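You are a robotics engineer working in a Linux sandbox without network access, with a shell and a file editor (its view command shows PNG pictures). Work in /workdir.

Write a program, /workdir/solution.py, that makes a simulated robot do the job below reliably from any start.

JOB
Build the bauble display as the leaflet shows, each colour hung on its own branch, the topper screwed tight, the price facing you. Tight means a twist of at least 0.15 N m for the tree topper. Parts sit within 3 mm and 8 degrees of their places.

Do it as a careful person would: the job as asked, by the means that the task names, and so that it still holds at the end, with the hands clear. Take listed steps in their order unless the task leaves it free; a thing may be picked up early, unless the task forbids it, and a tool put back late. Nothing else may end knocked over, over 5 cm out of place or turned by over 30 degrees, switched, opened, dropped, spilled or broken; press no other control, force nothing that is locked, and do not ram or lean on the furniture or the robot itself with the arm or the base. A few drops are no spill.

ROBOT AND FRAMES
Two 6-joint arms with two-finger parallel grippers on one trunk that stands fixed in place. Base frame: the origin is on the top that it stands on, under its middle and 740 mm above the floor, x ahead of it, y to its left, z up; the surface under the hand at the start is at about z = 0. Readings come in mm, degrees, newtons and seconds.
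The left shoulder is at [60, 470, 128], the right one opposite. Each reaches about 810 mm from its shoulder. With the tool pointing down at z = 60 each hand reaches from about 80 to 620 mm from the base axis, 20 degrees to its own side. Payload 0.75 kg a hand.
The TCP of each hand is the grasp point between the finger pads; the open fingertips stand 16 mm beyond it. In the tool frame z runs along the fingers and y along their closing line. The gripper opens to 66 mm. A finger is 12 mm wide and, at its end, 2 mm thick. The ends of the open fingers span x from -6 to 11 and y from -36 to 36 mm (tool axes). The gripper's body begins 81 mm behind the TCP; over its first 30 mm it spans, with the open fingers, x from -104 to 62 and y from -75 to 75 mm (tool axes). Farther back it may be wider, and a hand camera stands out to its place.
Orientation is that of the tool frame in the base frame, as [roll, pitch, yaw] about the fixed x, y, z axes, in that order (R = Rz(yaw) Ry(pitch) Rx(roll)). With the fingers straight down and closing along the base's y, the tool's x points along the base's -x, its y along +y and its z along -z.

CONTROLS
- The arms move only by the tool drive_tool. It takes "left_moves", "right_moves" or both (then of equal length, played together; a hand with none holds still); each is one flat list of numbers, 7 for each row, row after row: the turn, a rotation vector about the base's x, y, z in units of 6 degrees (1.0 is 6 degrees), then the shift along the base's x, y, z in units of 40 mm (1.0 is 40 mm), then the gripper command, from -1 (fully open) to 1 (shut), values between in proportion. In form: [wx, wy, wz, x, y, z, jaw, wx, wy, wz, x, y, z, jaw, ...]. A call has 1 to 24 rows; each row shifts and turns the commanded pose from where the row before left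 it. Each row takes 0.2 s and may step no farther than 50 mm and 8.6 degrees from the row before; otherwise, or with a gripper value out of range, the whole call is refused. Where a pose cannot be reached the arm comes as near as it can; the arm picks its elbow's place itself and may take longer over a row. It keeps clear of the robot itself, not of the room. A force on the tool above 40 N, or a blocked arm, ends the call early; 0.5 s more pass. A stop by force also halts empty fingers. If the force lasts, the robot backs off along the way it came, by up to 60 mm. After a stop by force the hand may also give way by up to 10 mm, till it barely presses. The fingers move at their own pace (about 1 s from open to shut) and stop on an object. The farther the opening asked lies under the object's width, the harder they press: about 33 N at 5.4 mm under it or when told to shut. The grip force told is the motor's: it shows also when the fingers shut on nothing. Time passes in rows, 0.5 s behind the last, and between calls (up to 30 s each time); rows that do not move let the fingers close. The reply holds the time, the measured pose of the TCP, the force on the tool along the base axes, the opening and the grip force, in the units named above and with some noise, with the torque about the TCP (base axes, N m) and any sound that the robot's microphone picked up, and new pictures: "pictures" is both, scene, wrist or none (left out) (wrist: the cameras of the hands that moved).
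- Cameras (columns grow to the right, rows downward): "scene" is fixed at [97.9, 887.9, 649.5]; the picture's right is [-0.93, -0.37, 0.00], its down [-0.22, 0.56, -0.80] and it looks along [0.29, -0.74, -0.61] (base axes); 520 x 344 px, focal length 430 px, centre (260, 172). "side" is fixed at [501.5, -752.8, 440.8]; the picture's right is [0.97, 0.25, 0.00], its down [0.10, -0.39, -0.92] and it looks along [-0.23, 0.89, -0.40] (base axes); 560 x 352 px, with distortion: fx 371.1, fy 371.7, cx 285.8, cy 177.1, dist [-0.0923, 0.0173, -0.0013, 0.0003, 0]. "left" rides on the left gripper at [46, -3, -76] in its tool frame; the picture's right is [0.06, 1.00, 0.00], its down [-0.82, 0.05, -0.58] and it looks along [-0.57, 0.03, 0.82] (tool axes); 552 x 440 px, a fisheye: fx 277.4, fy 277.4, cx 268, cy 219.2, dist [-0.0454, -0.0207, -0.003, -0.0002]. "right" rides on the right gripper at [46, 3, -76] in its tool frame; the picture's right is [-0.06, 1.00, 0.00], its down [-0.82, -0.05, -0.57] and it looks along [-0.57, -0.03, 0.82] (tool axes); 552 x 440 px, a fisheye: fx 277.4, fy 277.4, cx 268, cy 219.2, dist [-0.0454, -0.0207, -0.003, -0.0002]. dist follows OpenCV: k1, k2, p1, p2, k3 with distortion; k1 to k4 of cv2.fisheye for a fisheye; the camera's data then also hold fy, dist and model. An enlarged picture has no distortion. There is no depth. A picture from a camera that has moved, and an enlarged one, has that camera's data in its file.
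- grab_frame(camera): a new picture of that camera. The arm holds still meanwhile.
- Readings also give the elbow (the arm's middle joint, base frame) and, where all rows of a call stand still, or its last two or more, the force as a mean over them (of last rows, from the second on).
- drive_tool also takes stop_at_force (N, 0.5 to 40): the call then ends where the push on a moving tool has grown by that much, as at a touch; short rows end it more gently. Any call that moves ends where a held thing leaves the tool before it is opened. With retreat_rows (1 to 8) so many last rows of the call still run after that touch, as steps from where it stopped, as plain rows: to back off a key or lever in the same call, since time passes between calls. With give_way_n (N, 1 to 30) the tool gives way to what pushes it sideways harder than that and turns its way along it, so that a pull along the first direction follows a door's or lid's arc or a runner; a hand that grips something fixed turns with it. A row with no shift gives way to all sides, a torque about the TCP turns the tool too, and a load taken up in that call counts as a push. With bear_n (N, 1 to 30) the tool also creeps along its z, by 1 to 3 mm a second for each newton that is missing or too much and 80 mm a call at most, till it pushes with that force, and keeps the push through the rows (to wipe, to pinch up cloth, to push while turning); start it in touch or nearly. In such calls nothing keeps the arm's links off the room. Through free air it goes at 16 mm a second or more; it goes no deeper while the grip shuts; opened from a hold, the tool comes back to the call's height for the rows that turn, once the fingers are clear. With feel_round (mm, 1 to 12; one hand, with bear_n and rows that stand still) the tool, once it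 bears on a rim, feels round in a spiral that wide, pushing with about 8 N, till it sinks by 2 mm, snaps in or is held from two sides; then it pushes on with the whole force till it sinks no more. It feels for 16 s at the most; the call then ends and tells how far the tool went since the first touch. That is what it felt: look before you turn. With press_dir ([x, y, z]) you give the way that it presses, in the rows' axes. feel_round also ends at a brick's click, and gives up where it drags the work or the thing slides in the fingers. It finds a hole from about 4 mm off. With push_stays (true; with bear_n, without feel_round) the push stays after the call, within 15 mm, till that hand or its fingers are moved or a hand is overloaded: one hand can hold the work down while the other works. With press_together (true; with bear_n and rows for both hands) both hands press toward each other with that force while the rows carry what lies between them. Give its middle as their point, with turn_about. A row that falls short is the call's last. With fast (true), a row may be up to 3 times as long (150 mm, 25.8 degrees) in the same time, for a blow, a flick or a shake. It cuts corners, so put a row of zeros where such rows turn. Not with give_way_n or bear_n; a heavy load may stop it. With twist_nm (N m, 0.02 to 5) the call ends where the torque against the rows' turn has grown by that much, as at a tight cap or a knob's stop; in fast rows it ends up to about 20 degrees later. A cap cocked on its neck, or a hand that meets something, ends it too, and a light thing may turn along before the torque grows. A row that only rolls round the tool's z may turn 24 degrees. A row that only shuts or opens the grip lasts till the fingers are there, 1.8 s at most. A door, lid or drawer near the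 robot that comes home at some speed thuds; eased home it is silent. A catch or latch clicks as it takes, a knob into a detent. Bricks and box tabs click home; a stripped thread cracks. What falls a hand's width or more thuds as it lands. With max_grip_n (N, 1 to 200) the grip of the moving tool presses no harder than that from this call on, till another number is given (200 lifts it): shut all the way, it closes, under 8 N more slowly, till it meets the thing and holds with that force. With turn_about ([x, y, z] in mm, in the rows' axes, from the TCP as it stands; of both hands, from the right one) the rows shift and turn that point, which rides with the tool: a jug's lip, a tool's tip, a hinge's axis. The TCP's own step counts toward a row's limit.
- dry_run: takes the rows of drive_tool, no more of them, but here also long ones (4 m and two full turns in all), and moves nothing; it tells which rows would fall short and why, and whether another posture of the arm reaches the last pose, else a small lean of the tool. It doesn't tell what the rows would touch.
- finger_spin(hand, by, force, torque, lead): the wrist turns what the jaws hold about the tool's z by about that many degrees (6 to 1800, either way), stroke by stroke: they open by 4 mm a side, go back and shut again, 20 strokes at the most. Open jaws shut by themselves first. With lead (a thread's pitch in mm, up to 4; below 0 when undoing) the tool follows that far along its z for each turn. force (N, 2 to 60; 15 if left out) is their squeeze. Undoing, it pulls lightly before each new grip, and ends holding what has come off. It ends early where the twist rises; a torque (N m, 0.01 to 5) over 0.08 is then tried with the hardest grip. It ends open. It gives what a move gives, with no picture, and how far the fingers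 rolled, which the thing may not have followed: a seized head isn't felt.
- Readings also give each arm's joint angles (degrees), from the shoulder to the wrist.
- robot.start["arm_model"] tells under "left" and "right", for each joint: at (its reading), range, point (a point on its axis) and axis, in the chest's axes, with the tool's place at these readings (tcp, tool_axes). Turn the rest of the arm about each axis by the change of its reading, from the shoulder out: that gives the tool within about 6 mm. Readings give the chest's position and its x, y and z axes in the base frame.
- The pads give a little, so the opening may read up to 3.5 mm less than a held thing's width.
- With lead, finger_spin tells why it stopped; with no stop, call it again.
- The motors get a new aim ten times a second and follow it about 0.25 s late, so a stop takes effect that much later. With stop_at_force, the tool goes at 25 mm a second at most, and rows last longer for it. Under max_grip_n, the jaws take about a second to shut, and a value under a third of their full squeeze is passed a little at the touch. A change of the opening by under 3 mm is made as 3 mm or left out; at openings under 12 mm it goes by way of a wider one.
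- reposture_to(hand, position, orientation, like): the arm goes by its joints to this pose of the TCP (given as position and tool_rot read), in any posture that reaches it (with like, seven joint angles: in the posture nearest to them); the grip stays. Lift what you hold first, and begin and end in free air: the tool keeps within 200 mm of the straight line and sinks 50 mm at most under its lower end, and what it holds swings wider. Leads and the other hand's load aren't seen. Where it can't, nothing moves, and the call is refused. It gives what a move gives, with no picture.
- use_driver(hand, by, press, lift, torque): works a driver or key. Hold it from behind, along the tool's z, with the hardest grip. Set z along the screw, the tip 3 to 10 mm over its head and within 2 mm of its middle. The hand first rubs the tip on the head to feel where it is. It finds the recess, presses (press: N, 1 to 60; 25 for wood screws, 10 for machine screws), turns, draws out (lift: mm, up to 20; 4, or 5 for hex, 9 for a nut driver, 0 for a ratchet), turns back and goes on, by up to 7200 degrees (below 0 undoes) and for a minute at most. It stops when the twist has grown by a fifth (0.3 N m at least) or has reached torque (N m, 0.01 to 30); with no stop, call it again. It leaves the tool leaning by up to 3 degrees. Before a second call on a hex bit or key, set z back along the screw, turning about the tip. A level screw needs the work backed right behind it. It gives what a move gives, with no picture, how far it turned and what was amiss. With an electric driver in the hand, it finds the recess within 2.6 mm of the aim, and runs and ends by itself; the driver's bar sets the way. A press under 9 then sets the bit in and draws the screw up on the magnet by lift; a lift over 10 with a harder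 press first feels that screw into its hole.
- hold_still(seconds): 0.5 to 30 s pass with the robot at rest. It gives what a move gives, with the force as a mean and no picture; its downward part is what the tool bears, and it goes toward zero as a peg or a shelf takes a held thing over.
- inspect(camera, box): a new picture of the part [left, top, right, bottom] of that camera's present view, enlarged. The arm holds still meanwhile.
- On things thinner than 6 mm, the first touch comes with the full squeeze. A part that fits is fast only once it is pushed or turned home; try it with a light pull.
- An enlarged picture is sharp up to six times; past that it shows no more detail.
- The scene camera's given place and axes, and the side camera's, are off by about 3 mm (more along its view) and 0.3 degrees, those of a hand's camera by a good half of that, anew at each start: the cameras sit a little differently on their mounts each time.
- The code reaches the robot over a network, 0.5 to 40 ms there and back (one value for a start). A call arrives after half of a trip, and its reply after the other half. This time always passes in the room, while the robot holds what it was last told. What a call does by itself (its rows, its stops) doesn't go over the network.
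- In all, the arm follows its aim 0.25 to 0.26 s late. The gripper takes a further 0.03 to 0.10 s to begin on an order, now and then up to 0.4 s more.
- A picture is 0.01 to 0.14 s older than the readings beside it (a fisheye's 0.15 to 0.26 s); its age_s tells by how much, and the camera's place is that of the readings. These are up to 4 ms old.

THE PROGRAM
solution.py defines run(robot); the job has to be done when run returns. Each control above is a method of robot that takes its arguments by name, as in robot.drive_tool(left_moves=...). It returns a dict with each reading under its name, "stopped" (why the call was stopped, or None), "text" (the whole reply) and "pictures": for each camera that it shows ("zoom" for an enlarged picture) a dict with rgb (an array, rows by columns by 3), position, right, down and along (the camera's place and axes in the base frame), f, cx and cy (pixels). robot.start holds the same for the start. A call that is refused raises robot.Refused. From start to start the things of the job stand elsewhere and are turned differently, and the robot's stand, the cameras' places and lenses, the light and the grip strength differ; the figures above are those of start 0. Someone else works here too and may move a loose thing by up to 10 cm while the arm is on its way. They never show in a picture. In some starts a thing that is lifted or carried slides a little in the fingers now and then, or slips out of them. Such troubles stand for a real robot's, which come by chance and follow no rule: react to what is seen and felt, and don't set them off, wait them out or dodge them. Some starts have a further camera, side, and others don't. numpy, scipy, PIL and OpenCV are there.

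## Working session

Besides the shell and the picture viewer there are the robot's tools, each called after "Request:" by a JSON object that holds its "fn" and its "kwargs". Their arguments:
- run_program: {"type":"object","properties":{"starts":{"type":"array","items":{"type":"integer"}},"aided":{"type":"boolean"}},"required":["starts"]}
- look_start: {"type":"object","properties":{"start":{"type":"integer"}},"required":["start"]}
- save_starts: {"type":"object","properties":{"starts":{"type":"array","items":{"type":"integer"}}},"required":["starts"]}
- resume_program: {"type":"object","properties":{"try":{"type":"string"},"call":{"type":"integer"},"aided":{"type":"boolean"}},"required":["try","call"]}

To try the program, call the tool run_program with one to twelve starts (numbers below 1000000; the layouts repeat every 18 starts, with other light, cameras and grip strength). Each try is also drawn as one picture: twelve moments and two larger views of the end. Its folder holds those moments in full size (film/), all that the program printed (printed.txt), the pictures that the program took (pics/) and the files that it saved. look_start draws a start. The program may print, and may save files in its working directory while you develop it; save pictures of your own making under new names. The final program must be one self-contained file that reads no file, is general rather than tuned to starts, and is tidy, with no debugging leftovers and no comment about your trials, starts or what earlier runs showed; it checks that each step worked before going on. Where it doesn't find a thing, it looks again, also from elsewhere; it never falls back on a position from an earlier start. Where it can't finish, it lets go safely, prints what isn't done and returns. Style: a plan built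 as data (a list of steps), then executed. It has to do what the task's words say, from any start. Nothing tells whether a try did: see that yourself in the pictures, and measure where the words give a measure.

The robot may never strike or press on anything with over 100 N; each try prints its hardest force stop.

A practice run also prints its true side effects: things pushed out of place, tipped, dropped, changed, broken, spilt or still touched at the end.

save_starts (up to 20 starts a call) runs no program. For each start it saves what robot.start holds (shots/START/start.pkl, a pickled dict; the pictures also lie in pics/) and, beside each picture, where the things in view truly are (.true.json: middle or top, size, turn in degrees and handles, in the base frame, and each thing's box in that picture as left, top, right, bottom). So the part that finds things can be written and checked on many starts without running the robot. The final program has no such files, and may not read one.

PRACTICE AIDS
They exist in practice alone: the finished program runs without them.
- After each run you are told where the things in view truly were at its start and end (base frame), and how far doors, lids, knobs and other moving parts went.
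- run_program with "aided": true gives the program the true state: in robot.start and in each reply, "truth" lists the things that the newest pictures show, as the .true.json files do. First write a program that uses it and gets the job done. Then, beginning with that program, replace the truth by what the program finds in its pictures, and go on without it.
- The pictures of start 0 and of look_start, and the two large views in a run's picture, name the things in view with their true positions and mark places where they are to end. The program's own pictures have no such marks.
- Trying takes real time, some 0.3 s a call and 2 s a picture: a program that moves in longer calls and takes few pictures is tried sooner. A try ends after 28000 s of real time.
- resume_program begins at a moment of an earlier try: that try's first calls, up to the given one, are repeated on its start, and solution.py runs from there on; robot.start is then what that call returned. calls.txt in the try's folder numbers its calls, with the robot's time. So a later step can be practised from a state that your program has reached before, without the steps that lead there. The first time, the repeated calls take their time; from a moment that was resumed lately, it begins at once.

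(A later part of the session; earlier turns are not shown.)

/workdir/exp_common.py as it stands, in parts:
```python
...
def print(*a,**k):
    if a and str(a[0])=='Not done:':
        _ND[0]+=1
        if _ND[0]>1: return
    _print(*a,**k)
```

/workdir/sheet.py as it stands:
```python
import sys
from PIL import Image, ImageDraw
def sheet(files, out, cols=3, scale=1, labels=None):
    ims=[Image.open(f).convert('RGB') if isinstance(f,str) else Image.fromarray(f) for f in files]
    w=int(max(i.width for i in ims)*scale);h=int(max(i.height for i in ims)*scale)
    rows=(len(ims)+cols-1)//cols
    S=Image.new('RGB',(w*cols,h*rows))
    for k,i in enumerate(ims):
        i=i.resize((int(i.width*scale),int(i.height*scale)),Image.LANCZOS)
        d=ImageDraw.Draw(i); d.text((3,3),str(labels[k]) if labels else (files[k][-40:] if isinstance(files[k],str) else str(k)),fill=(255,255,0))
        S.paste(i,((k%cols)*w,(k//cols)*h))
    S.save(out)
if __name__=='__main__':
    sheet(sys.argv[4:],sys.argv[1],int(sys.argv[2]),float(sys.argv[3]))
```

```bash
cd /workdir && export OMP_NUM_THREADS=1 OPENBLAS_NUM_THREADS=1 && python ov.py 068_start15887 186 187 188 190 193 194 && python -c "
from PIL import Image; print(Image.open('v/a.png').size)"; cat ov.py; cat src/f_cell.py
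```

```text
(1323, 882)
# ov.py RUN out idx... : pictures with their fitted outlines
from dev import *
import cv2
from sheet import sheet
P,X=pickle.load(open(glob.glob(f'/workdir/runs/{sys.argv[1]}/pics.pkl')[0],'rb'))
ims=[]; idx=[int(i) for i in sys.argv[2:]]
for i in idx:
    im=np.clip(raw(P[i][0])['rgb']/P[i][1]*1.25,0,255).astype(np.uint8).copy()
    if not os.environ.get('RAW'):
      for k,uv,found in X['fits']:
        if k==i:
            for (u,v),f in zip(uv,found): cv2.circle(im,(int(u*16),int(v*16)),12,(0,255,255) if f else (255,0,255),-1,cv2.LINE_AA,4)
    ims.append(im)
n=len(ims); sheet(ims,'v/a.png',min(n,3 if n<=6 else 4),float(os.environ.get('S',0.8 if n<=6 else 0.65)),idx)


# ---------------------------------------------------------------- the robot at its table

TRUNK = Body([Rod((0, 0, 0), (0, 0, 900), 50)])
LEAFLET = Body([Solid([(x + 0.53 * z, y, z) for x in (518, 700) for y in (-140, 400) for z in (0, 280)])], 40)
MIDDLE, TALLEST = np.array([380.0, 100.0, 0.0]), 95.0
UNSURVEYED = Body([block((200, -800, 0), (800, -340, 88))], 40)
PARKED = {"left": pose((230, 400, 260), pointing(-20, 10)), "right": pose((230, -280, 250), pointing(20, 10))}
SURVEY = {"left": [((360, 410), 0), ((340, 400), -55), ((230, 220), -50), ((400, 280), -30), ((290, 60), -55), ((450, 50), -60)],
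          "right": [((290, -190), 45), ((460, -200), 50), ((400, -90), 75), ((330, 30), 65)]}
FRINGE = {"left": [((110, 120), -90), ((100, 290), -90), ((180, 500), 0)], "right": [((120, -130), 90)]}


class Cell:
    def __init__(self, robot):
        self.robot, self.reply = robot, robot.start
        self.left, self.right = Arm(self, "left"), Arm(self, "right")
        self.things = [Thing(name, kind) for name, kind, count in KIT for _ in range(count)]
        self.base, self.leaflet = None, pose()
        cameras = robot.start["pictures"]
        self.fixed = sorted({"scene", "side"} & set(cameras), key=lambda name: np.linalg.norm(cameras[name]["position"] - MIDDLE))

    def call(self, control, **arguments):
        try:
            reply = getattr(self.robot, control)(**arguments)
        except self.robot.Refused as refusal:
            raise Trouble("the robot has refused a call: %s" % refusal) from refusal
        if "left_position" in reply:
            self.reply = reply
            for arm in (self.left, self.right):
                arm.read = read_joints(arm.side, reply)
        return reply

    def loose(self, name):
        """The things of some name that are still to be fitted, the nearest to the left arm first."""
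        things = [thing for thing in self.things if thing.name == name and thing.seat is None and thing.place is not None]
        return sorted(things, key=lambda thing: np.linalg.norm(thing.place[:3, 3] - SHOULDER["left"]))

    def fitted(self, name):
        return next(thing for thing in self.things if thing.name == name and thing.seat is not None)

    def room(self, arm, without=(), floor=0.0):
        """As long as a thing is lost, the whole table counts as covered with things. The leaflet stands behind what lies against it."""
        other = self.right if arm is self.left else self.left
        clouds = [TRUNK.cloud] + ([] if other in without else [other.cloud()])
        placed = {thing: thing.body.cloud_at(thing.place) for thing in self.things if thing.place is not None}
        clouds += [cloud for thing, cloud in placed.items() if thing not in without]
        overlap = max([0] + [-LEAFLET.gap(self.leaflet, cloud) for thing, cloud in placed.items() if thing in without])
        slabs = [(LEAFLET, shifted(self.leaflet, (min(overlap, 20), 0, 0))), (UNSURVEYED, pose())]
        if self.base is not None:
            slabs += [] if SLAB in without else [(SLAB, self.base)]
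            clouds += [] if POST in without else [POST.cloud_at(self.base)]
        return Room(TALLEST if any(thing.lost for thing in self.things) else floor, slabs, clouds)

    def go_and_see(self, arm, point, distances, azimuths, tilts, spare=25, above=0.1):
        """Takes the first of some views of a point that the arm can get to, and opens empty fingers out of the way."""
        room = self.room(arm)
        for azimuth, distance, tilt in product(azimuths, distances, tilts):
            tool = arm.view(point, distance, azimuth, tilt, above)
            if arm.spare([tool], room, WIDEST, arm.load) > spare:
                arm.travel(tool, room)
                if not arm.held and arm.opening < WIDEST:
                    arm.open_to(WIDEST)
                return True
        return False

    def rise(self):
        """Lifts both hands straight up, above the post if they can."""
        for arm in (self.left, self.right):
            lifts = [z for z in np.arange(10, STUD_TOP + 45 - arm.tool[2, 3], 10)
                     if arm.straight(arm.tool, shifted(arm.tool, [0, 0, z + 15]), arm.q)]
            if lifts:
                arm.move(shifted(arm.tool, [0, 0, lifts[-1]]), 25)

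    def park(self, arm):
        if np.linalg.norm(difference(arm.tool, PARKED[arm.side])) > 15:
            arm.travel(PARKED[arm.side], self.room(arm))

    def move_base(self, place):
        """Stands the base, with all that has been fitted to it, at a new place."""
        self.base = upright(*place[:2, 3], 0, heading(place[:, 0]))
        for thing in self.things:
            if thing.seat is not None:
                thing.place = self.base @ thing.seat

    def seat(self, thing):
        """Notes that a thing has got to its goal."""
        thing.seat, thing.place, thing.goal, thing.tried = thing.goal, self.base @ thing.goal, None, []

    def base_in(self, picture, yaw):
        """The base's pose, turned by about some yaw, from a wide picture: the post is a tall line on a white block."""
        feet = np.array(list(product(np.arange(200, 560, 3.0), np.arange(-200, 400, 3.0), [0])))
        clad = max([BASE_TOP] + [thing.seat[2, 3] + thing.kind.half for thing in self.things if thing.seat is not None and thing.kind.half])

        def seen(materials, points):
            uv = picture.project(carry(inverse(picture.camera), (feet[:, None] + points).reshape(-1, 3)))
            return sample(cv2.GaussianBlur(sum(map(picture.material, materials)), (0, 0), 1.0), uv.reshape(len(feet), -1, 2))

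        line = np.linspace((0, 0, 35), (0, 0, 280), 30)
        post = np.where(line[:, 2] > clad, seen(["brass"], line), seen(["brown", "green"], line)).mean(1)
        foot = feet[(post * (0.2 + seen(["marble"], ring(50, BASE_TOP, 12)).mean(1))).argmax()]
        shapes = SLAB.shapes + (POST.shapes if clad == BASE_TOP else [])
        fits = [fit_body([picture], shapes, upright(*foot, yaw + more), [8, 8, 3, 0.3, 0.3, 10], slide=10) for more in range(-45, 45, 15)]
        place, fit = max(fits, key=lambda found: found[1].support[0])
        note("base in", fit, place[:2, 3], heading(place[:, 0]))
        return upright(*place[:2, 3], 0, yaw + wrap(heading(place[:, 0]) - yaw, 90)) if fit.support[0] > 0.4 else None

    def spot_base(self, cameras):
        """The base's rough pose from the first of some cameras that shows it, or None."""
        for camera in cameras:
            data = self.call("grab_frame", camera=camera)["pictures"][camera]
            place = self.base_in(Picture(data, table_tint(data["rgb"])), -90 if self.base is None else heading(self.base[:, 0]))
            if place is not None:
                return place

    def view_base(self, arm, turns, tilt, spread, spare=25, margin=45):
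        """Looks at the base from one of some sides. Tells the picture, the base's pose in it and the fit, or None."""
        azimuths = heading(self.base[:3, 3] - SHOULDER[arm.side]) + np.array(turns)
        if not self.go_and_see(arm, carry(self.base, (0, 0, 130)), (310, 350, 280, 400), azimuths, (tilt, tilt / 2), spare):
            return None
        picture = arm.zoom(carry(self.base, np.vstack([rectangle(65, 65, 0), rectangle(65, 65, BASE_TOP), [(0, 0, STUD_TOP)]])), margin)
        cover = [(thing.body.shapes, thing.place) for thing in self.things if thing.seat is not None]
        cover += [(arm.held.body.shapes, arm.tool @ arm.held.in_hand)] if arm.held else []
        seen, fit = fit_body([picture], SLAB.shapes + POST.shapes, self.base, spread, cover,
                             slide=70, turns=range(-6, 7, 3), reaches=(14, 10, 6, 4, 2.5, 2))
        note("view base", [picture], fit, difference(seen, self.base))
        return (picture, seen, fit) if fit.support[0] > 0.55 else None

    def follow_base(self):
        """Finds the base anew, as it may have been moved."""
        rough = self.spot_base(self.fixed)
        if rough is not None and np.linalg.norm(difference(rough, self.base) * [1, 1, 0, 0, 0, 3]) > 35:
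            self.move_base(rough)
        for turned, tilt in ((-30, 10), (30, 30), (0, 20)):
            view = self.view_base(self.left, (turned, turned / 2), tilt, [20, 20, 1.5, 0.3, 0.3, 6])
            if view:
                return self.move_base(view[1])
            for picture in self.overview(self.left, self.base[:2, 3], heading(self.base[:3, 3] - SHOULDER["left"]) + turned, 260):
                rough = self.base_in(picture, heading(self.base[:, 0]))
                self.move_base(self.base if rough is None else rough)
        raise Trouble("the base is nowhere to be seen")

    def calibrate(self, arm, turns, rough):
        """Has an arm look at the base from some sides, with some tilts."""
        arm.calibrate_mount()
        for turned, tilt in turns:
            view = self.view_base(arm, turned * np.array([1, 0.8, 0.6, 0.4]), tilt, [20, 20, 20, 4, 4, 4],
                                  25 if arm.views else 33, 20 if len(arm.views) > 1 else 45)
            if view is None:
                continue
            picture, seen, fit = view
            doubt = np.linalg.inv(fit.information) + np.diag([0.5] * 3 + [0.08] * 3) ** 2
            arm.views.append((arm.read, picture.camera, seen, np.linalg.cholesky(np.linalg.inv(doubt)).T))
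            self.adjust(rough)
        if len(arm.views) < 3:
            raise Trouble("the %s camera does not see the base well" % arm.side)

    def adjust(self, rough):
        """Finds the base's place near a rough one, and both arms' joint offsets and camera mounts, from all their views."""
        spread = np.r_[12, 12, 5, np.tile(np.repeat([3.0, 0.7, 0.2], [6, 3, 3]), 2)]

        def adopt(x):
            self.base = nudged(rough, np.r_[x[:2], 0, 0, 0, x[2]])
            for arm, part in zip((self.left, self.right), np.split(x[3:].copy(), 2)):
                arm.offsets, arm.mount = part[:6], nudged(arm.seen_mount, part[6:])

        def misses(x):
            adopt(x)
            return np.hstack([self.left.misses(self.base), self.right.misses(self.base), x / spread])

        adopt(least_squares(misses, np.zeros(len(spread)), loss="soft_l1", f_scale=2.5).x)

    def cover(self, camera, thing, place):
        """What may stand between a camera and a thing at some place."""
        sight = Rod(camera[:3, 3], place[:3, 3], 70)
        bodies = [(other.body, other.place) for other in self.things if other.place is not None and other is not thing]
        bodies += [(arm.held.body, arm.tool @ arm.held.in_hand) for arm in (self.left, self.right) if arm.held not in (None, thing)]
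        bodies += [(POST, self.base), (SLAB, self.base)]
        return [(body.shapes, at) for body, at in bodies if sight.distance(body.cloud_at(at)[:, :3]).min() < 0]

    def overview(self, arm, spot, azimuth, radius=150):
        """A wide picture of the table round a spot, as a list that is empty where the arm can't get there."""
        point = np.array([*spot, 20.0])
        if not self.go_and_see(arm, point, (340, 300, 380), azimuth + np.array([0, -15, 15, -30, 30]), (0, 12), 20, 0.28):
            return []
        return [arm.zoom(point + np.vstack([ring(radius, 0, 8), ring(60, 80, 8)]), 2)]

    def survey(self, arm, turned=0, fringe=False):
        views = SURVEY[arm.side] + (FRINGE[arm.side] if fringe else [])
        return [picture for spot, azimuth in views for picture in self.overview(arm, spot, azimuth + turned)]

    def forget_table(self):
        """Has the parts on the bare table looked for anew: a thing that was moved may have pushed them, and lie in their places."""
        for thing in self.things:
            if thing.seat is None and thing.goal is None and not isinstance(thing.kind, (Bauble, Tag)):
                thing.place = None

    def find_all(self, pictures, fallen=False):
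        """Finds every loose thing whose place isn't known, with more views as long as one is missing."""
        more = product((25, -25, 0), (self.left, self.right))
        while True:
            recognise(pictures, self.things, fallen=fallen)
            missing = [thing.name for thing in self.things if thing.lost]
            if not missing:
                return
            turned, arm = next(more, (None, None))
            if arm is None:
                raise Lost("not found: " + ", ".join(missing))
            if turned < 0 and arm is self.left:
                self.forget_table()
            pictures = self.survey(arm, turned, fallen)
            self.park(arm)

    def prepare(self):
        """Calibrates both arms on the base and finds all the parts. The leaflet can stand no nearer than the tray's far edge."""
        for thing in self.things:
            thing.place = None
        self.left.views, self.right.views = [], []
        self.rise()
        self.base = rough = self.spot_base(self.fixed + ["left", "right"])
        if rough is None:
            raise Trouble("the base is nowhere to be seen")
        self.park(self.right)
        self.calibrate(self.left, [(0, 20), (-45, 5), (-40, 30), (45, 30), (50, 5)], rough)
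        self.park(self.left)
        self.calibrate(self.right, [(0, 20), (-35, 25), (35, 5), (30, 35), (-15, 35)], rough)
        pictures = []
        for arm in (self.right, self.left):
            pictures += self.survey(arm)
            self.park(arm)
        self.find_all(pictures)
        for thing in self.things:
            thing.home = thing.place
        self.leaflet = pose((max(0, self.loose("price tag")[0].place[0, 3] + 40 - LEAFLET.low[0]), 0, 0))

    def find_again(self, thing, arm, spot):
        """Looks for a thing that isn't where it was: first round a spot, then everywhere."""
        thing.place = thing.seat = thing.goal = None
        for turned in (0, 40, -40):
            if thing.lost:
                recognise(self.overview(arm, spot[:2], heading(spot - SHOULDER[arm.side]) + turned, 190), self.things, fallen=True)
        if thing.lost:
            self.park(arm)
            self.find_all([], fallen=True)
        note("FOUND", thing.name, thing.place[:3, 3], lean(thing.place))
        if isinstance(thing.kind, Bauble) or lean(thing.place) > 3:
            self.study(thing)

    def study(self, thing):
        """Finds how high a thing lies and how it is turned, which may be any way, from two close views."""
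        arm, centre, pictures = self.left, thing.place[:3, 3], []
        for turned in (20, -20):
            azimuths = heading(centre - SHOULDER["left"]) + turned * np.array([1, 2, 3, 0.4])
            if self.go_and_see(arm, centre, (200, 250, 300, 360), azimuths, (0, 20), 12, 0.25):
                pictures.append(arm.zoom(centre + np.vstack([ring(70, -15, 8), ring(40, 60, 8)]), 5))
        cover = [part for picture in pictures for part in self.cover(picture.camera, thing, thing.place)]
        if pictures and isinstance(thing.kind, Bauble):
            thing.place = fit_hook(pictures, thing, cover)
        elif pictures:
            thing.place = best_fit(pictures, thing.body.shapes, thing.place, [6, 6, 8, 3, 3, 10], cover, 40, 0.75)[0]
        note("study", pictures, thing.place[:3, 3], lean(thing.place))

    def match(self, picture, thing, place, spread, doubt, turns=(0,), least=0.55):
        """The pose of a thing that lies within some millimetres of a guess, or None where too little of its outline shows."""
        scale = picture.f / np.linalg.norm(place[:3, 3] - picture.camera[:3, 3])
        found, fit = fit_body([picture], thing.body.shapes, place, spread, self.cover(picture.camera, thing, place),
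                              slide=doubt * scale * (doubt > 2), turns=turns, reaches=(14, 10, 6, 4, 2.5, 2))
        note("match", thing.name, picture, fit, found, place, spread, doubt)
        return found if fit.counts[0] > 15 and fit.support[0] > least * thing.kind.crisp else None

    def close_up(self, arm, thing, place, also=()):
        near = thing.body.cloud[:, :3]
        points = carry(place, near[np.linalg.norm(near, axis=1) < 85])
        return arm.zoom(np.vstack([points, points.mean(0) + ring(35, 0, 4), *also]), 25)

    def see(self, arm, thing, doubt=10.0):
        """Renews the place of a thing from where the arm stands. Tells whether it is there."""
        found = self.match(self.close_up(arm, thing, thing.place), thing, thing.place, [doubt / 2, doubt / 2, 2, 0.8, 0.8, doubt], doubt)
        if found is not None:
            thing.place = found
        return found is not None

    def miss_of(self, thing, seat, turns=(0, 40, -40)):
        """Goes and sees how far a thing is off a seat on the base. Tells None where it isn't there."""
        arm, place = self.left, self.base @ seat
        for turned in turns:
            azimuths = heading(self.base[:3, 1]) + turned + np.array([0, -15, 15, -30, 30])
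            if self.go_and_see(arm, carry(place, (0, 0, 20)), (180, 210, 240, 280), azimuths, (20, 10, 40), 12, 0.2):
                found = self.match(self.close_up(arm, thing, place), thing, place, [3, 3, 3, 6, 6, 3], 8, range(-16, 17, 4))
                if found is not None:
                    return difference(found, place)

    def see_in_hand(self, arm, picture=None):
        """Renews the pose of the held thing, which can slide and swivel between the pads. Tells whether it is there."""
        thing, tool, pad = arm.held, arm.tool, pose(PAD)
        slip = difference(inverse(pad) @ thing.in_hand @ arm.grip.tool @ pad, pose()) * [1, 0, 1, 0, 1, 0]
        place = tool @ nudged(pad, slip) @ inverse(arm.grip.tool @ pad)
        picture = picture or self.close_up(arm, thing, place)
        guesses = [(place, [slide, 0.4, slide, 0.8, 4, 0.8], doubt, least)
                   for slide, doubt, least in ((thing.kind.slide, 0, 0.9), (3, 0, 0.7), (3, 12, 0.6), (3, 0, 0.4))]
        if arm.grip in Bauble.loose_grips + Bauble.lying_grips:
            guesses[2] = (swivelled(picture, place), [1, 0.4, 1, 8, 8, 8], 0, 0.6)
        for guess, sizes, doubt, least in guesses:
            found = self.match(picture, thing, guess, play(guess, tool @ pad, sizes), doubt, least=least)
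            if found is not None:
                thing.in_hand = inverse(tool) @ found
                return True
        return False
```

View /workdir/v/a.png

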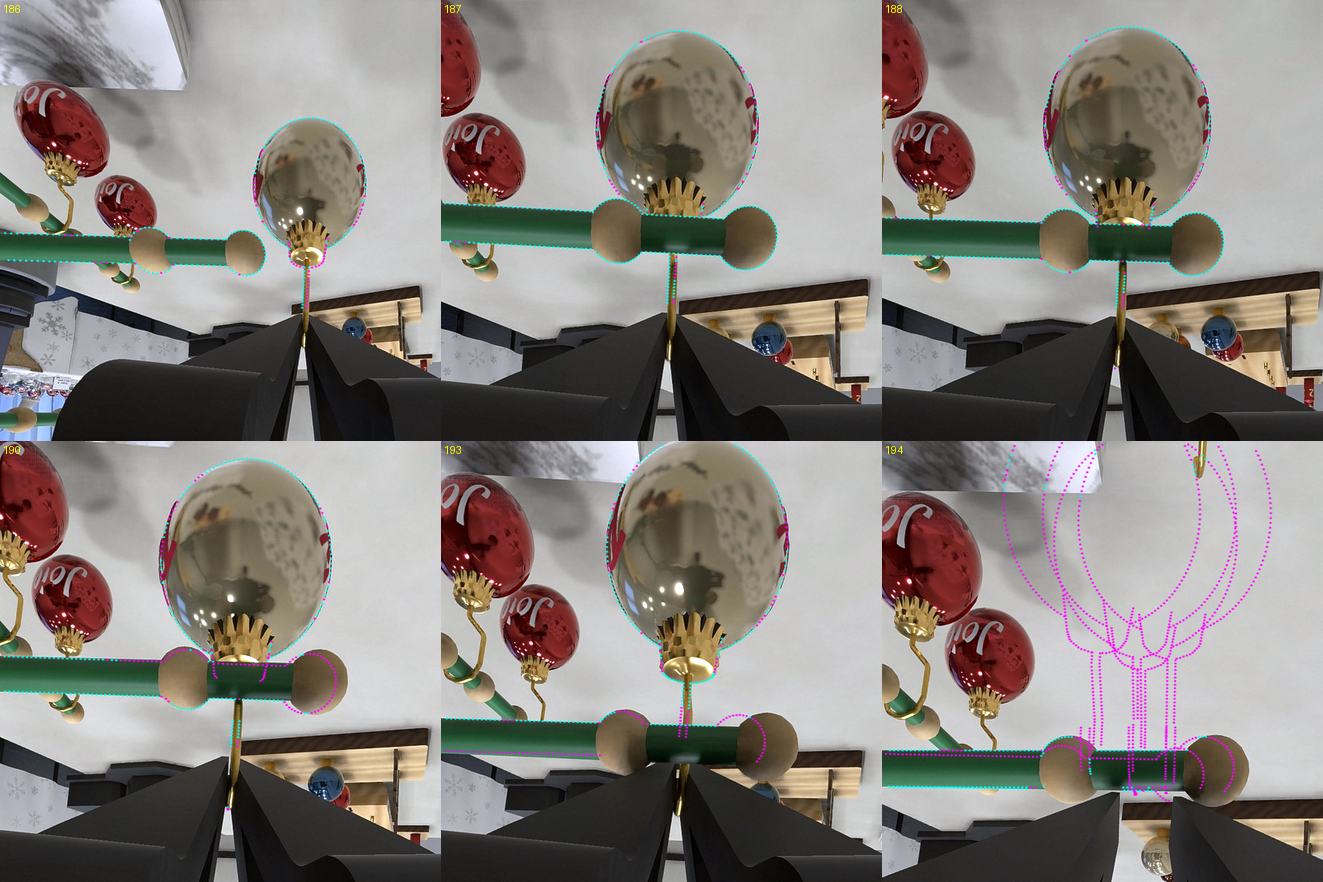

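```bash
cd /workdir && export OMP_NUM_THREADS=1 OPENBLAS_NUM_THREADS=1 && sed -n 350,386p runs/068_start15887/notes.txt | cut -c1-200; python ov.py 068_start15887 180 181 182 183 184 185; grep -n "def fit_hook" -A48 src/*.py | cut -d: -f2- | cut -c1-170
```

```text
1044 match gold bauble pic160 sup 0.89/123 [0.1 0.1 0.1 0.1 -0.1 -0.0]
1044 match long branch pic160 sup 0.99/162 [-0.2 0.2 -0.0 0.0 0.0 -0.0]
1044 rod -1.1 [16.0 36.7]
1050 match gold bauble pic161 sup 0.71/178 [0.1 -0.1 -0.2 -0.2 -0.1 -0.0]
1050 match long branch pic161 sup 1.00/105 [-0.1 0.1 -0.4 0.0 0.0 -0.1]
1050 rod -0.4 [-0.8 42.1]
1054 match long branch pic162 sup 0.96/165 [0.1 -0.5 0.1 -0.0 -0.0 -0.0]
1054 match gold bauble pic162 sup 0.78/203 [-0.1 0.1 0.3 0.4 0.3 -0.6]
1054 hung -0.3 [0.5 -0.2 -0.6] -90
1055 == mark s17
1061 match gold bauble pic163 sup 0.89/332 [0.3 0.3 0.2 0.4 -0.5 0.6]
1066 match gold bauble pic164 sup 0.89/317 [0.5 0.5 -0.0 -0.2 -0.2 -0.1]
1071 take gold bauble [-0.3 -0.6 1.0] 38.4
1074 match gold bauble pic165 sup 0.80/269 [0.1 0.2 0.3 -0.4 1.0 0.2]
1074 dry l gold bauble [237.0 372.0] 86 1
1080 match gold bauble pic166 sup 0.89/266 [-0.1 0.3 0.1 -0.7 -0.3 -0.2]
1091 FOUND gold bauble [241.7 365.6 24.4] 0.0
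1097 study pic168,169 [241.5 365.4 17.7] 18.5
1100 match gold bauble pic170 sup 0.35/202 [-4.2 5.3 1.5 -0.0 0.1 -17.9]
1105 match gold bauble pic171 sup 0.26/322 [0.2 -1.3 0.8 0.6 0.0 -0.2]
1113 FOUND gold bauble [238.8 372.7 21.0] 0.0
1119 study pic174,175 [237.9 372.9 29.2] 9.4
1122 match gold bauble pic176 sup 0.95/234 [-0.4 0.7 -1.8 -0.4 0.7 1.6]
1127 match gold bauble pic177 sup 0.95/313 [-0.4 0.6 0.2 0.2 0.1 0.2]
1132 take gold bauble [-0.4 0.4 0.6] 38.4
1135 match gold bauble pic178 sup 0.77/314 [-0.4 -0.0 0.6 -0.2 -0.6 -0.9]
1135 dry l gold bauble [237.0 372.0] 84 1
1138 match gold bauble pic179 sup 0.82/304 [0.1 -0.2 0.2 0.4 -0.3 -0.3]
1148 FOUND gold bauble [240.4 365.4 25.6] 0.0
1154 study pic181,182 [237.8 367.4 30.3] 15.4
1158 match gold bauble pic183 sup 0.81/242 [-0.2 5.9 -2.5 0.1 0.8 0.1]
1163 match gold bauble pic184 sup 0.77/260 [-0.1 0.2 -0.0 0.1 0.1 1.7]
1168 take gold bauble [1.0 -0.8 1.2] 0.9
1171 match gold bauble pic185 sup 0.74/205 [1.3 -0.3 -0.3 -0.2 -1.4 0.5]
1171 dry go 9 -90
1171 outward 0.0
1177 match gold bauble pic186 sup 0.62/128 [-0.0 0.1 -0.0 0.2 0.2 0.1]
197:def fit_hook(pictures, thing, cover):
src/d_models.py-198-    """The pose of a bauble whose ball is about where it is thought to be."""
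3, 3]) @ ANY_WAY[ANY_WAY[:, 2, 2] > -0.6]
src/d_models.py-200-    score = np.prod([likeness(picture, [("near brass", 1, WIRE)], places) for picture in pictures], axis=0)
src/d_models.py-201-    fits = []

src/d_models.py-203-        guess = places[score.argmax()]
, :3, :3] * guess[:3, :3]).sum((1, 2)) > 1 + 2 * np.cos(np.radians(35))] = 0
src/d_models.py-205-        fits.append(fit_body(pictures, thing.body.shapes, guess, [4, 4, 4, 6, 6, 6], cover, reaches=(14, 10, 6, 4, 2.5, 2)))
 np.dot(found[1].support, found[1].counts))[0]
src/d_models.py-207-
src/d_models.py-208-

src/d_models.py-210-    """The rough pose of a bauble that may have turned by up to 30 degrees about its ball's middle."""
src/d_models.py-211-    places = place @ ANY_WAY[np.trace(ANY_WAY, axis1=1, axis2=2) > 2 + 2 * np.cos(np.radians(30))]
src/d_models.py-212-    return places[likeness(picture, [("near brass", 1, WIRE)], places).argmax()]
src/d_models.py-213-
src/d_models.py-214-

src/d_models.py-216-    """Gives a place to each lost thing that some pictures show well enough; the surest ones claim their pixels first."""

src/d_models.py-218-        thing.place = place

src/d_models.py-220-            picture.claim(thing.body.shapes, place)
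src/d_models.py-221-


src/d_models.py-224-            take(thing, thing.place)
src/d_models.py-225-    offers = {}


src/d_models.py-228-            continue
src/d_models.py-229-        kind = thing.kind

src/d_models.py-231-            offers[kind] = list(candidates(pictures, kind, 3 + sum(other.lost and other.kind is kind for other in things), fallen))
src/d_models.py-232-        rated = [(edges * min(1, likeness(picture, probes, place[None])[0]) ** 2, place) for place, picture, probes, edges in offers[kind]]
 -pair[0]):
src/d_models.py-234-            cloud = kind.body.cloud_at(place)

src/d_models.py-236-                take(thing, place)
src/d_models.py-237-                break
```

View /workdir/v/a.png

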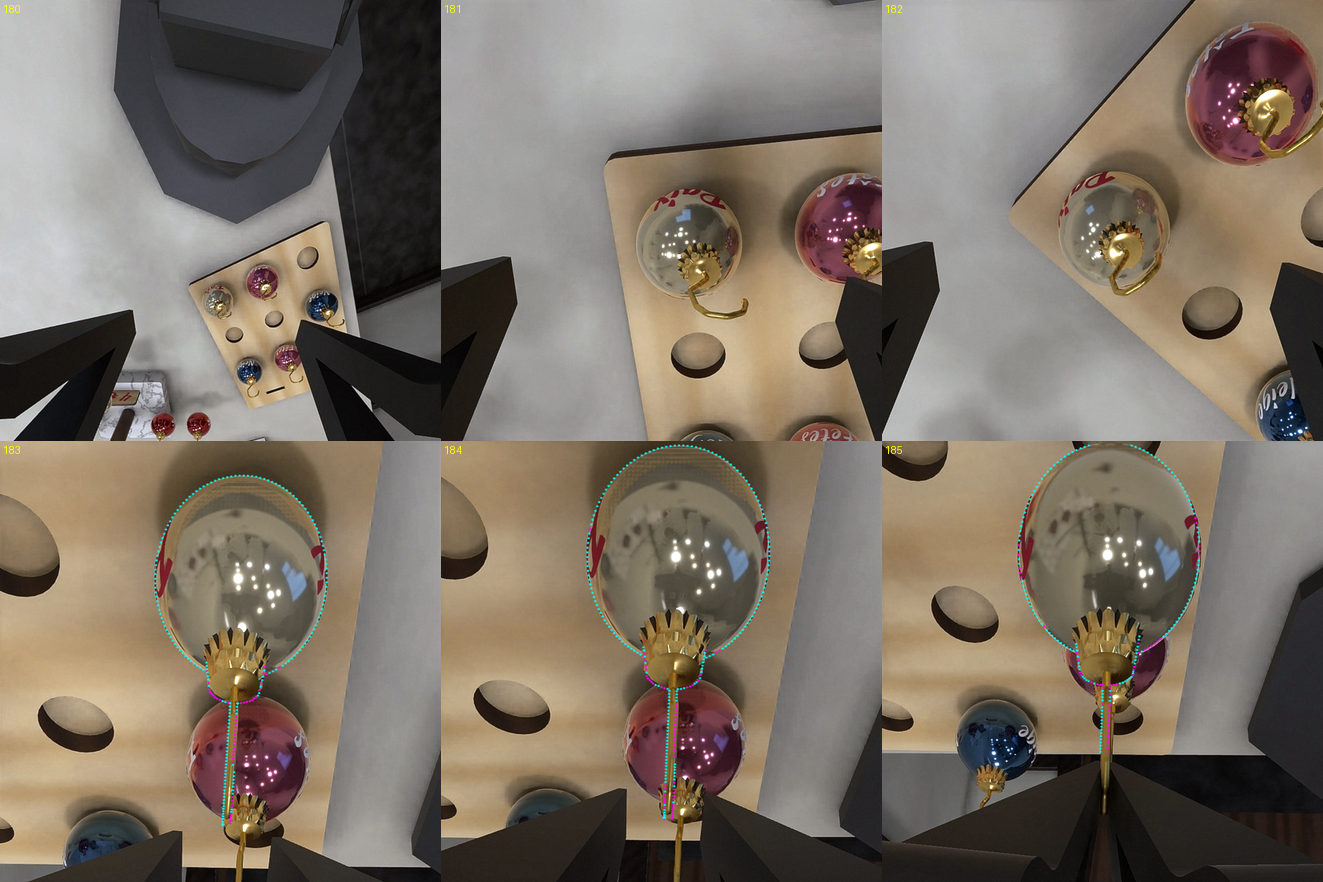

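```bash
cd /workdir && cat src/d_models.py | sed -n 60,215p; cat dev.py; cat exp_common.py | head -120
```

```text
    half: half the length of the post that it covers.
    probes: (material, share, points), where that share of the points shows the material from any side.
    crisp: the share of its outline that a picture may be expected to show.
    slide: how far a picture may move it in the hand without good reason.
    standing, lying: its poses at the origin as it is laid out, and as it may be after a fall.
    plain: how many of its probes and shapes are to be looked for after a fall, if not all.
    symmetries, flips: turns about its upright, and end over end, that leave it the same.
    grips, loose_grips, lying_grips: ways to hold it for fitting it, for standing it elsewhere, and for laying it elsewhere.
    """
    half, crisp, slide, plain, loose_grips, lying_grips = 0.0, 0.6, 3.0, None, [], []
    symmetries, flips = [pose()], [pose()]


class Sleeve(Kind):
    crisp, symmetries, flips = 0.85, spun(10), [pose(), pose(R=rot_x(180))]

    def __init__(self, height):
        self.half = half = height / 2
        self.body = Body([lathe([(11, -half), (11, half)], "brown"),
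                          Face(ring(6.3, half, 16), (0, 0, 1)), Face(ring(6.3, -half, 16), (0, 0, -1))])
        self.probes = [("brown", 0.9, np.vstack([ring(7, z, 4) for z in np.linspace(3 - half, half - 8, 5)]))]
        self.standing, self.lying = [pose((0, 0, half))], spun(15, pose((0, 0, 11), rot_y(90)), 180)
        self.grips = all_round(22, (0, 0, half - 11), 9, [(49, 0)])
        self.loose_grips = all_round(22, (0, 0, half - 11), 7, [(0, 0), (25, 0), (38, 0), (50, 0), (60, 0), (30, 180), (45, 180)])
        self.lying_grips = all_round(22, (0, 0, half - 14), 4, product((30, 45, 60, 75, 90), (0, 180)))
        if height < 50:
            self.lying_grips += [Grip(height, (0, 0, 0), 0, tilt, 3, frame=pose(R=rot_x(90))) for tilt in range(0, 360, 15)]


class Branch(Kind):
    half, crisp, symmetries = 7.0, 0.75, spun(180)
    standing = lying = spun(2, pose((0, 0, 7)), 180)

    def __init__(self, hangers):
        beads = np.array([(side * (x + d), 0, 0) for side in (1, -1) for x in hangers for d in (-13, 13)], float)
        self.end = beads[:, 0].max()
        shapes = [block((-12, -12, -7), (12, 12, 7), "green")] + [Rod((12 * s, 0, 0), (self.end * s, 0, 0), ROD, "green") for s in (1, -1)]
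        shapes += [ball(bead, BEAD, "bead") for bead in beads] + [Face(rectangle(4.15, 4.15, z), (0, 0, z / 7)) for z in (7, -7)]
        self.body = Body(shapes)
        rod = [(side * x, 0, 0) for side in (1, -1) for x in (20, *hangers)]
        self.probes = [("green", 0.9, np.vstack([rectangle(8, 8, 3), rod])), ("wood", 0.9, beads)]
        self.grips = [Grip(24, (-5, 0, 3.5), 0, 47, 6, frame=end) for end in self.symmetries]
        self.deep_grips = [Grip(24, (0, 0, 0), 0, 48, 11, frame=end) for end in self.symmetries]
        self.loose_grips = [Grip(24, (0, 0, 3.5), 0, tilt, 6, frame=end) for end in self.symmetries for tilt in (0, 15, 30, 45)]
        self.loose_grips += [Grip(2 * ROD, (x, 0, 0), 0, tilt, 2.5, frame=end @ pose(R=rot_x(aside)))
                             for end in self.symmetries for x in (-24, 24) for aside in (20, -20) for tilt in (0, 20)]


class Topper(Kind):
    body = Body([lathe([(12, 0), (12, 10), (8, 12.5)], "brass"),
                 lathe([(8, 12.5), (14, 18), (16.7, 26), (15, 33.5), (5, 47.3)], "brass", 20),
                 lathe([(5, 47.3), (7.3, 52.5), (3.9, 58)], "brass", 16), lathe([(3.9, 58), (0.9, 82)], "brass", 12)])
    probes = [("brass", 0.85, np.vstack([ring(8, 4, 4), ring(12, 26, 6), [(0, 0, 40), (0, 0, 52), (0, 0, 62)]]))]
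    standing, lying, symmetries = [pose()], spun(15, pose((-26, 0, 12), rot_y(80))), spun(10)
    grips = all_round(33, (0, 0, 27), 10, [(32, 0)])
    loose_grips = all_round(33, (0, 0, 27), 8, [(0, 0), (20, 0), (45, 0), (60, 0), (20, 180), (32, 180), (45, 180)])
    lying_grips = all_round(33, (0, 0, 27), 6, product(range(20, 145, 20), (0, 180)))


ANY_WAY = np.array([pose(R=R) for R in Rotation.random(40000, random_state=0).as_matrix()])
ARC = np.array([0.0, 0.0, 51.0])
HOOK = np.array([(x, 0, z) for x, z in [(0, 26), (0, 32.5), (-7.5, 40.5), (-7.5, 51), (-5.3, 56.3), (0, 58.5),
                                        (5.3, 56.3), (7.5, 51), (7.5, 49.3)]])
WIRE = along_edges(np.vstack([(0, 0, 20), HOOK[:-1]]), HOOK, 3.0)[0]


class Bauble(Kind):
    """Its hook opens toward +x."""
    slide, standing = 0.4, [upright(0, 0, 27, 90)]
    plain, lying = 1, [pose((0, 0, 24))]
    grips = [Grip(1.6, ARC, 180, tilt, 0.5) for tilt in (41, 38, 44, 48, 53)]
    loose_grips = [Grip(40, (0, 0, 0), 0, 0, 6, frame=T) for T in ANY_WAY[:8000]]
    lying_grips = [Grip(40, (0, 0, 0), 0, 0, 3.5, frame=T) for T in ANY_WAY[:12000]]

    def __init__(self, colour):
        shapes = [ball((0, 0, 0), 20, "mirror"), lathe([(7.2, 18.5), (6, 26.2)], "brass", 12)]
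        self.body = Body(shapes + [Rod(a, b, 0.8, "brass") for a, b in zip(HOOK, HOOK[1:])])
        self.probes = [(colour, 0.7 if colour == "red" else 0.5, np.vstack([ring(14, 0, 12), ring(8, -8, 4)])),
                       ("brass", 0.5, np.vstack([ring(4, 25, 6), ring(5, 21, 6)]))]


TAB = 8.0


class Tag(Kind):
    """Its price is on the side of -y, and its cut edges are dark."""
    plate = rectangle(29, 16, 0, 4, (0, TAB + 16))[:, [0, 2, 1]]
    top = [(x * s, y * s, z) for s in (1, -1) for x, y, z in ((25, -2, 40), (28.8, -2, 37.4), (28.8, 2, 37.4), (25, 2, 40))]
    body = Body([Solid(np.vstack([plate - (0, 2, 0), plate + (0, 2, 0)])), block((-15, -2, 0), (15, 2, TAB)),
                 Face(plate - (0, 2, 0), (0, -1, 0), "plywood"), Face(plate + (0, 2, 0), (0, 1, 0), "plywood"),
                 Face(top, (0, 0, 1))])
    probes = [("reddish", 0.3, np.array(list(product(range(-16, 17, 4), [-2.0], (19, 24, 29))))),
              ("plywood", 0.9, np.array([(x, -2, z) for x in (-25, 25) for z in (14, 24, 34)] + [(x, -2, 37.5) for x in (-15, 0, 15)]))]
    standing = spun(10, pose((0, 0, 4.5)))
    lying = [T for face in (90, -90) for T in spun(10, pose((0, 0, 2), rot_x(face)) @ pose((0, 0, -24)))]
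    grips = [Grip(4, (-8, 0, 21), 0, tilt, 8, roll, end) for end, tilt, roll in product(spun(180), (28, 34, 22, 40), (0, 180))]


KIT = [("longest branch", Branch((65, 122)), 1), ("long branch", Branch((98,)), 1),
       ("short branch", Branch((74,)), 1), ("shortest branch", Branch((50,)), 1),
       ("long sleeve", Sleeve(75), 1), ("short sleeve", Sleeve(36), 3), ("topper", Topper(), 1),
       ("pink bauble", Bauble("pink"), 2), ("red bauble", Bauble("red"), 4), ("blue bauble", Bauble("blue"), 2),
       ("gold bauble", Bauble("gold"), 2), ("price tag", Tag(), 1)]


class Thing:
    """A part, with what is known of its pose: its place in the room, in the hand, or its seat on the base.

    home is the place where it was laid out, goal the seat that it is being brought to, and
    tried lists the hand's poses in which it has been reached for.
    """

    def __init__(self, name, kind):
        self.name, self.kind, self.body, self.tried = name, kind, kind.body, []
        self.place = self.in_hand = self.seat = self.home = self.goal = None

    @property
    def lost(self):
        return self.place is None and self.in_hand is None


SPOTS = np.array(list(product(np.arange(30, 580, 2.5), np.arange(-320, 560, 2.5))))


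def candidates(pictures, kind, most, fallen):
    """Poses at which some pictures may show a kind of part, each with its picture, its probes and how well its edges show."""
    ways = [(kind.standing, kind.probes, kind.body.shapes, [5, 5, 1.5, 0.3, 0.3, 12])]
    if fallen:
        ways.append((kind.lying, kind.probes[:kind.plain], kind.body.shapes[:kind.plain], [10, 10, 10, 5, 5, 12]))
    for picture, (rests, probes, shapes, spread) in product(pictures, ways):
        for guess in sightings(picture, probes, rests, SPOTS, most):
            if isinstance(kind, Tag) and carry(inverse(guess), picture.camera[:3, 3])[1] > 0:
                guess = guess @ upright(0, -4, 0, 180)
            place, fit = fit_body([picture], shapes, guess, spread, reaches=(6, 4, 2.5, 2))
            yield place, picture, probes, fit.support[0] / kind.crisp * picture.share_in_view(kind.body.cloud_at(place)[:, :3])


def fit_hook(pictures, thing, cover):
    """The pose of a bauble whose ball is about where it is thought to be."""
    places = pose(thing.place[:3, 3]) @ ANY_WAY[ANY_WAY[:, 2, 2] > -0.6]
    score = np.prod([likeness(picture, [("near brass", 1, WIRE)], places) for picture in pictures], axis=0)
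    fits = []
    for _ in range(6):
        guess = places[score.argmax()]
        score[(places[:, :3, :3] * guess[:3, :3]).sum((1, 2)) > 1 + 2 * np.cos(np.radians(35))] = 0
        fits.append(fit_body(pictures, thing.body.shapes, guess, [4, 4, 4, 6, 6, 6], cover, reaches=(14, 10, 6, 4, 2.5, 2)))
    return max(fits, key=lambda found: np.dot(found[1].support, found[1].counts))[0]


def swivelled(picture, place):
    """The rough pose of a bauble that may have turned by up to 30 degrees about its ball's middle."""
    places = place @ ANY_WAY[np.trace(ANY_WAY, axis1=1, axis2=2) > 2 + 2 * np.cos(np.radians(30))]
    return places[likeness(picture, [("near brass", 1, WIRE)], places).argmax()]


def recognise(pictures, things, fallen=False):
import pickle,glob,os,sys
import numpy as np
np.set_printoptions(precision=2,suppress=True,linewidth=170)
def load(*names):
    g=sys._getframe(1).f_globals
    for n in ('_head',)+names: 
        f=glob.glob(f'/workdir/src/{n}*.py')[0]; exec(compile(open(f).read(),f,'exec'),g)
def log(run): return pickle.load(open(glob.glob(f'/workdir/runs/{run}/log.pkl')[0],'rb'))
def draw(fit,k=0,scale=1,gain=1.2):
    import cv2
    pics=[]
    for o in fit.outlines:
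        if not any(o.picture is p for p in pics): pics.append(o.picture)
    pic=pics[k]; im=cv2.resize(np.clip(pic.colour*gain,0,255).astype(np.uint8),None,fx=scale,fy=scale,interpolation=cv2.INTER_CUBIC)
    P=fit.places(fit.x); i=0
    for o,pl in zip(fit.outlines,P):
        n=len(o.uv)
        if o.picture is pic:
            for (u,v),f in zip(o.pixels(pl),fit.found[i:i+n]): cv2.circle(im,(int(((u+.5)*scale-.5)*16),int(((v+.5)*scale-.5)*16)),14,(0,255,255) if f else (255,0,255),-1,cv2.LINE_AA,4)
        i+=n
    return im
def campose(p):
    from scipy.spatial.transform import Rotation
    T=np.eye(4); T[:3,3]=p['position']; T[:3,:3]=Rotation.from_matrix(np.array([p['right'],p['down'],p['along']]).T).as_matrix(); return T
def raw(d):
    import cv2
    return d if d['rgb'].ndim==3 else dict(d,rgb=cv2.imdecode(d['rgb'],1))
def pics(run):
    import sys
    G=sys._getframe(1).f_globals
    P,X=pickle.load(open(glob.glob(f'/workdir/runs/{run}/pics.pkl')[0],'rb'))
    class Lazy:
        def __init__(s): s.c={}; s.raw=P
        def __len__(s): return len(P)
        def __getitem__(s,i):
            if i not in s.c:
                d,t,c,cov,last=P[i]; d=raw(d); w=last and last[2 if last[1]=='left' else 3]
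                s.c[i]=G['Picture'](d,t,c,[(G['fingers'](round(w+1)).shapes,p,m) for p,m in cov[:1]])
            return s.c[i]
    return Lazy(),X

import pickle,sys,time,traceback
LOG=[]
class Rec:
    def __init__(s,robot): s.r=robot; s.start=robot.start; s.Refused=robot.Refused; LOG.append(('start',{},robot.start))
    def __getattr__(s,n):
        def f(**k):
            r=getattr(s.r,n)(**k); LOG.append((n,k,{a:b for a,b in r.items() if a not in('pictures','truth')}))
            return r
        return f
np.set_printoptions(precision=1,suppress=True,linewidth=200)
MATCHES=[]; PICS=[]; FITS=[]; STATES={}; LAST=[None]; BASECALL=[0]
_pi=Picture.__init__
def _rec(self,data,tint,camera=None,cover=()):
    _pi(self,data,tint,camera,cover); self.index=len(PICS); PICS.append((dict(data,rgb=cv2.imencode('.jpg',data['rgb'],[1,94,cv2.IMWRITE_JPEG_SAMPLING_FACTOR,cv2.IMWRITE_JPEG_SAMPLING_FACTOR_444])[1]),tint,self.camera,[(p,m) for s,p,m in cover],LAST[0]))
Picture.__init__=_rec
_call=Cell.call
def _c(self,control,**k):
    r=_call(self,control,**k); LAST[0]=(control,k.get('camera'),self.reply['left_grip_width'],self.reply['right_grip_width'],len(LOG)-1); return r
Cell.call=_c
NOTES=open('notes.txt','w')
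def ncall(): return BASECALL[0]+len(LOG)-1
def note(*a):
    out=[]
    if a[0]=='match': MATCHES.append((a[2].index,a[1],a[4],a[5],a[6],a[7]))
    if a[0]=='match': a=(a[0],a[1],[a[2]],a[3],difference(a[4],a[5]))
    if a[0]=='post': a=(a[0],a[1],a[2],difference(a[3],a[4]))
    for x in a:
        if isinstance(x,list) and x and isinstance(x[0],Picture): out.append('pic'+','.join(str(p.index) for p in x))
        elif isinstance(x,Fit):
            out.append('sup '+','.join('%.2f/%d'%sc for sc in zip(x.support,x.counts))); i=0
            for o,pl in zip(getattr(x,'outlines',[]),x.places(x.x)):
                if len(o.uv): FITS.append((o.picture.index,o.pixels(pl),x.found[i:i+len(o.uv)])); i+=len(o.uv)
        elif isinstance(x,float): out.append('%.1f'%x)
        elif isinstance(x,(list,np.ndarray)): out.append('['+' '.join('%.1f'%v for v in np.ravel(x))+']')
        else: out.append(str(x))
    print(ncall(),*out,file=NOTES,flush=True)
def state(c):
    return dict(leaflet=c.leaflet,base=c.base,things=[(t.place,t.in_hand,t.seat) for t in c.things],more=[(t.home,t.goal) for t in c.things],n=ncall(),n0=BASECALL[0],
        arms={a.side:dict(offsets=a.offsets,opening=a.opening,pinch=a.pinch,grip=a.grip and dict(tool=a.grip.tool,span=a.grip.span,opening=a.grip.opening),aim=a.aim,trail=(a.trail.push.copy(),a.trail.state.copy(),a.trail.doubt.copy()),tint=a.tint,mount=a.mount,told_mount=a.told_mount,held=a.held and c.things.index(a.held)) for a in (c.left,c.right)})
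def mark(c,name): STATES[name]=state(c); note('== mark',name)
def restore(robot,run,name):
    import glob
    S,first=pickle.load(open(glob.glob('/workdir/runs/%s/states.pkl'%run)[0],'rb')); S=S[name]
    Cell.prepare=lambda s:None
    now=robot.start; robot.start=first; c=Cell(robot); c.reply=now; BASECALL[0]=S['n']
    c.base=S['base']; c.leaflet=S.get('leaflet',pose())
    for t,x in zip(c.things,S.get('more',[])): t.home,t.goal=x
    for t,x in zip(c.things,S['things']): t.place,t.in_hand,t.seat=x
    for a in (c.left,c.right):
        d=dict(S['arms'][a.side]); tr=d.pop('trail'); a.trail.push,a.trail.state,a.trail.doubt=tr if tr[1].shape==(18,) else (tr[0],np.r_[tr[1].T.ravel(),np.zeros(6)],a.trail.doubt); g=d.pop('grip',None); a.grip=g and type('G',(),g)(); a.__dict__.update(d); a.held=None if a.held is None else c.things[a.held]; a.read=read_joints(a.side,now)
    return c
def save(robot,extra=None):
    pickle.dump(LOG,open('log.pkl','wb')); pickle.dump((PICS,dict(extra or {},fits=FITS,matches=MATCHES)),open('pics.pkl','wb')); pickle.dump((STATES,robot.start),open('states.pkl','wb'))
def named(c,name): return [t for t in c.things if t.name==name and t.seat is None]
_ND=[0]
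_print=print
def print(*a,**k):
    if a and str(a[0])=='Not done:':
        _ND[0]+=1
        if _ND[0]>1: return
    _print(*a,**k)
```

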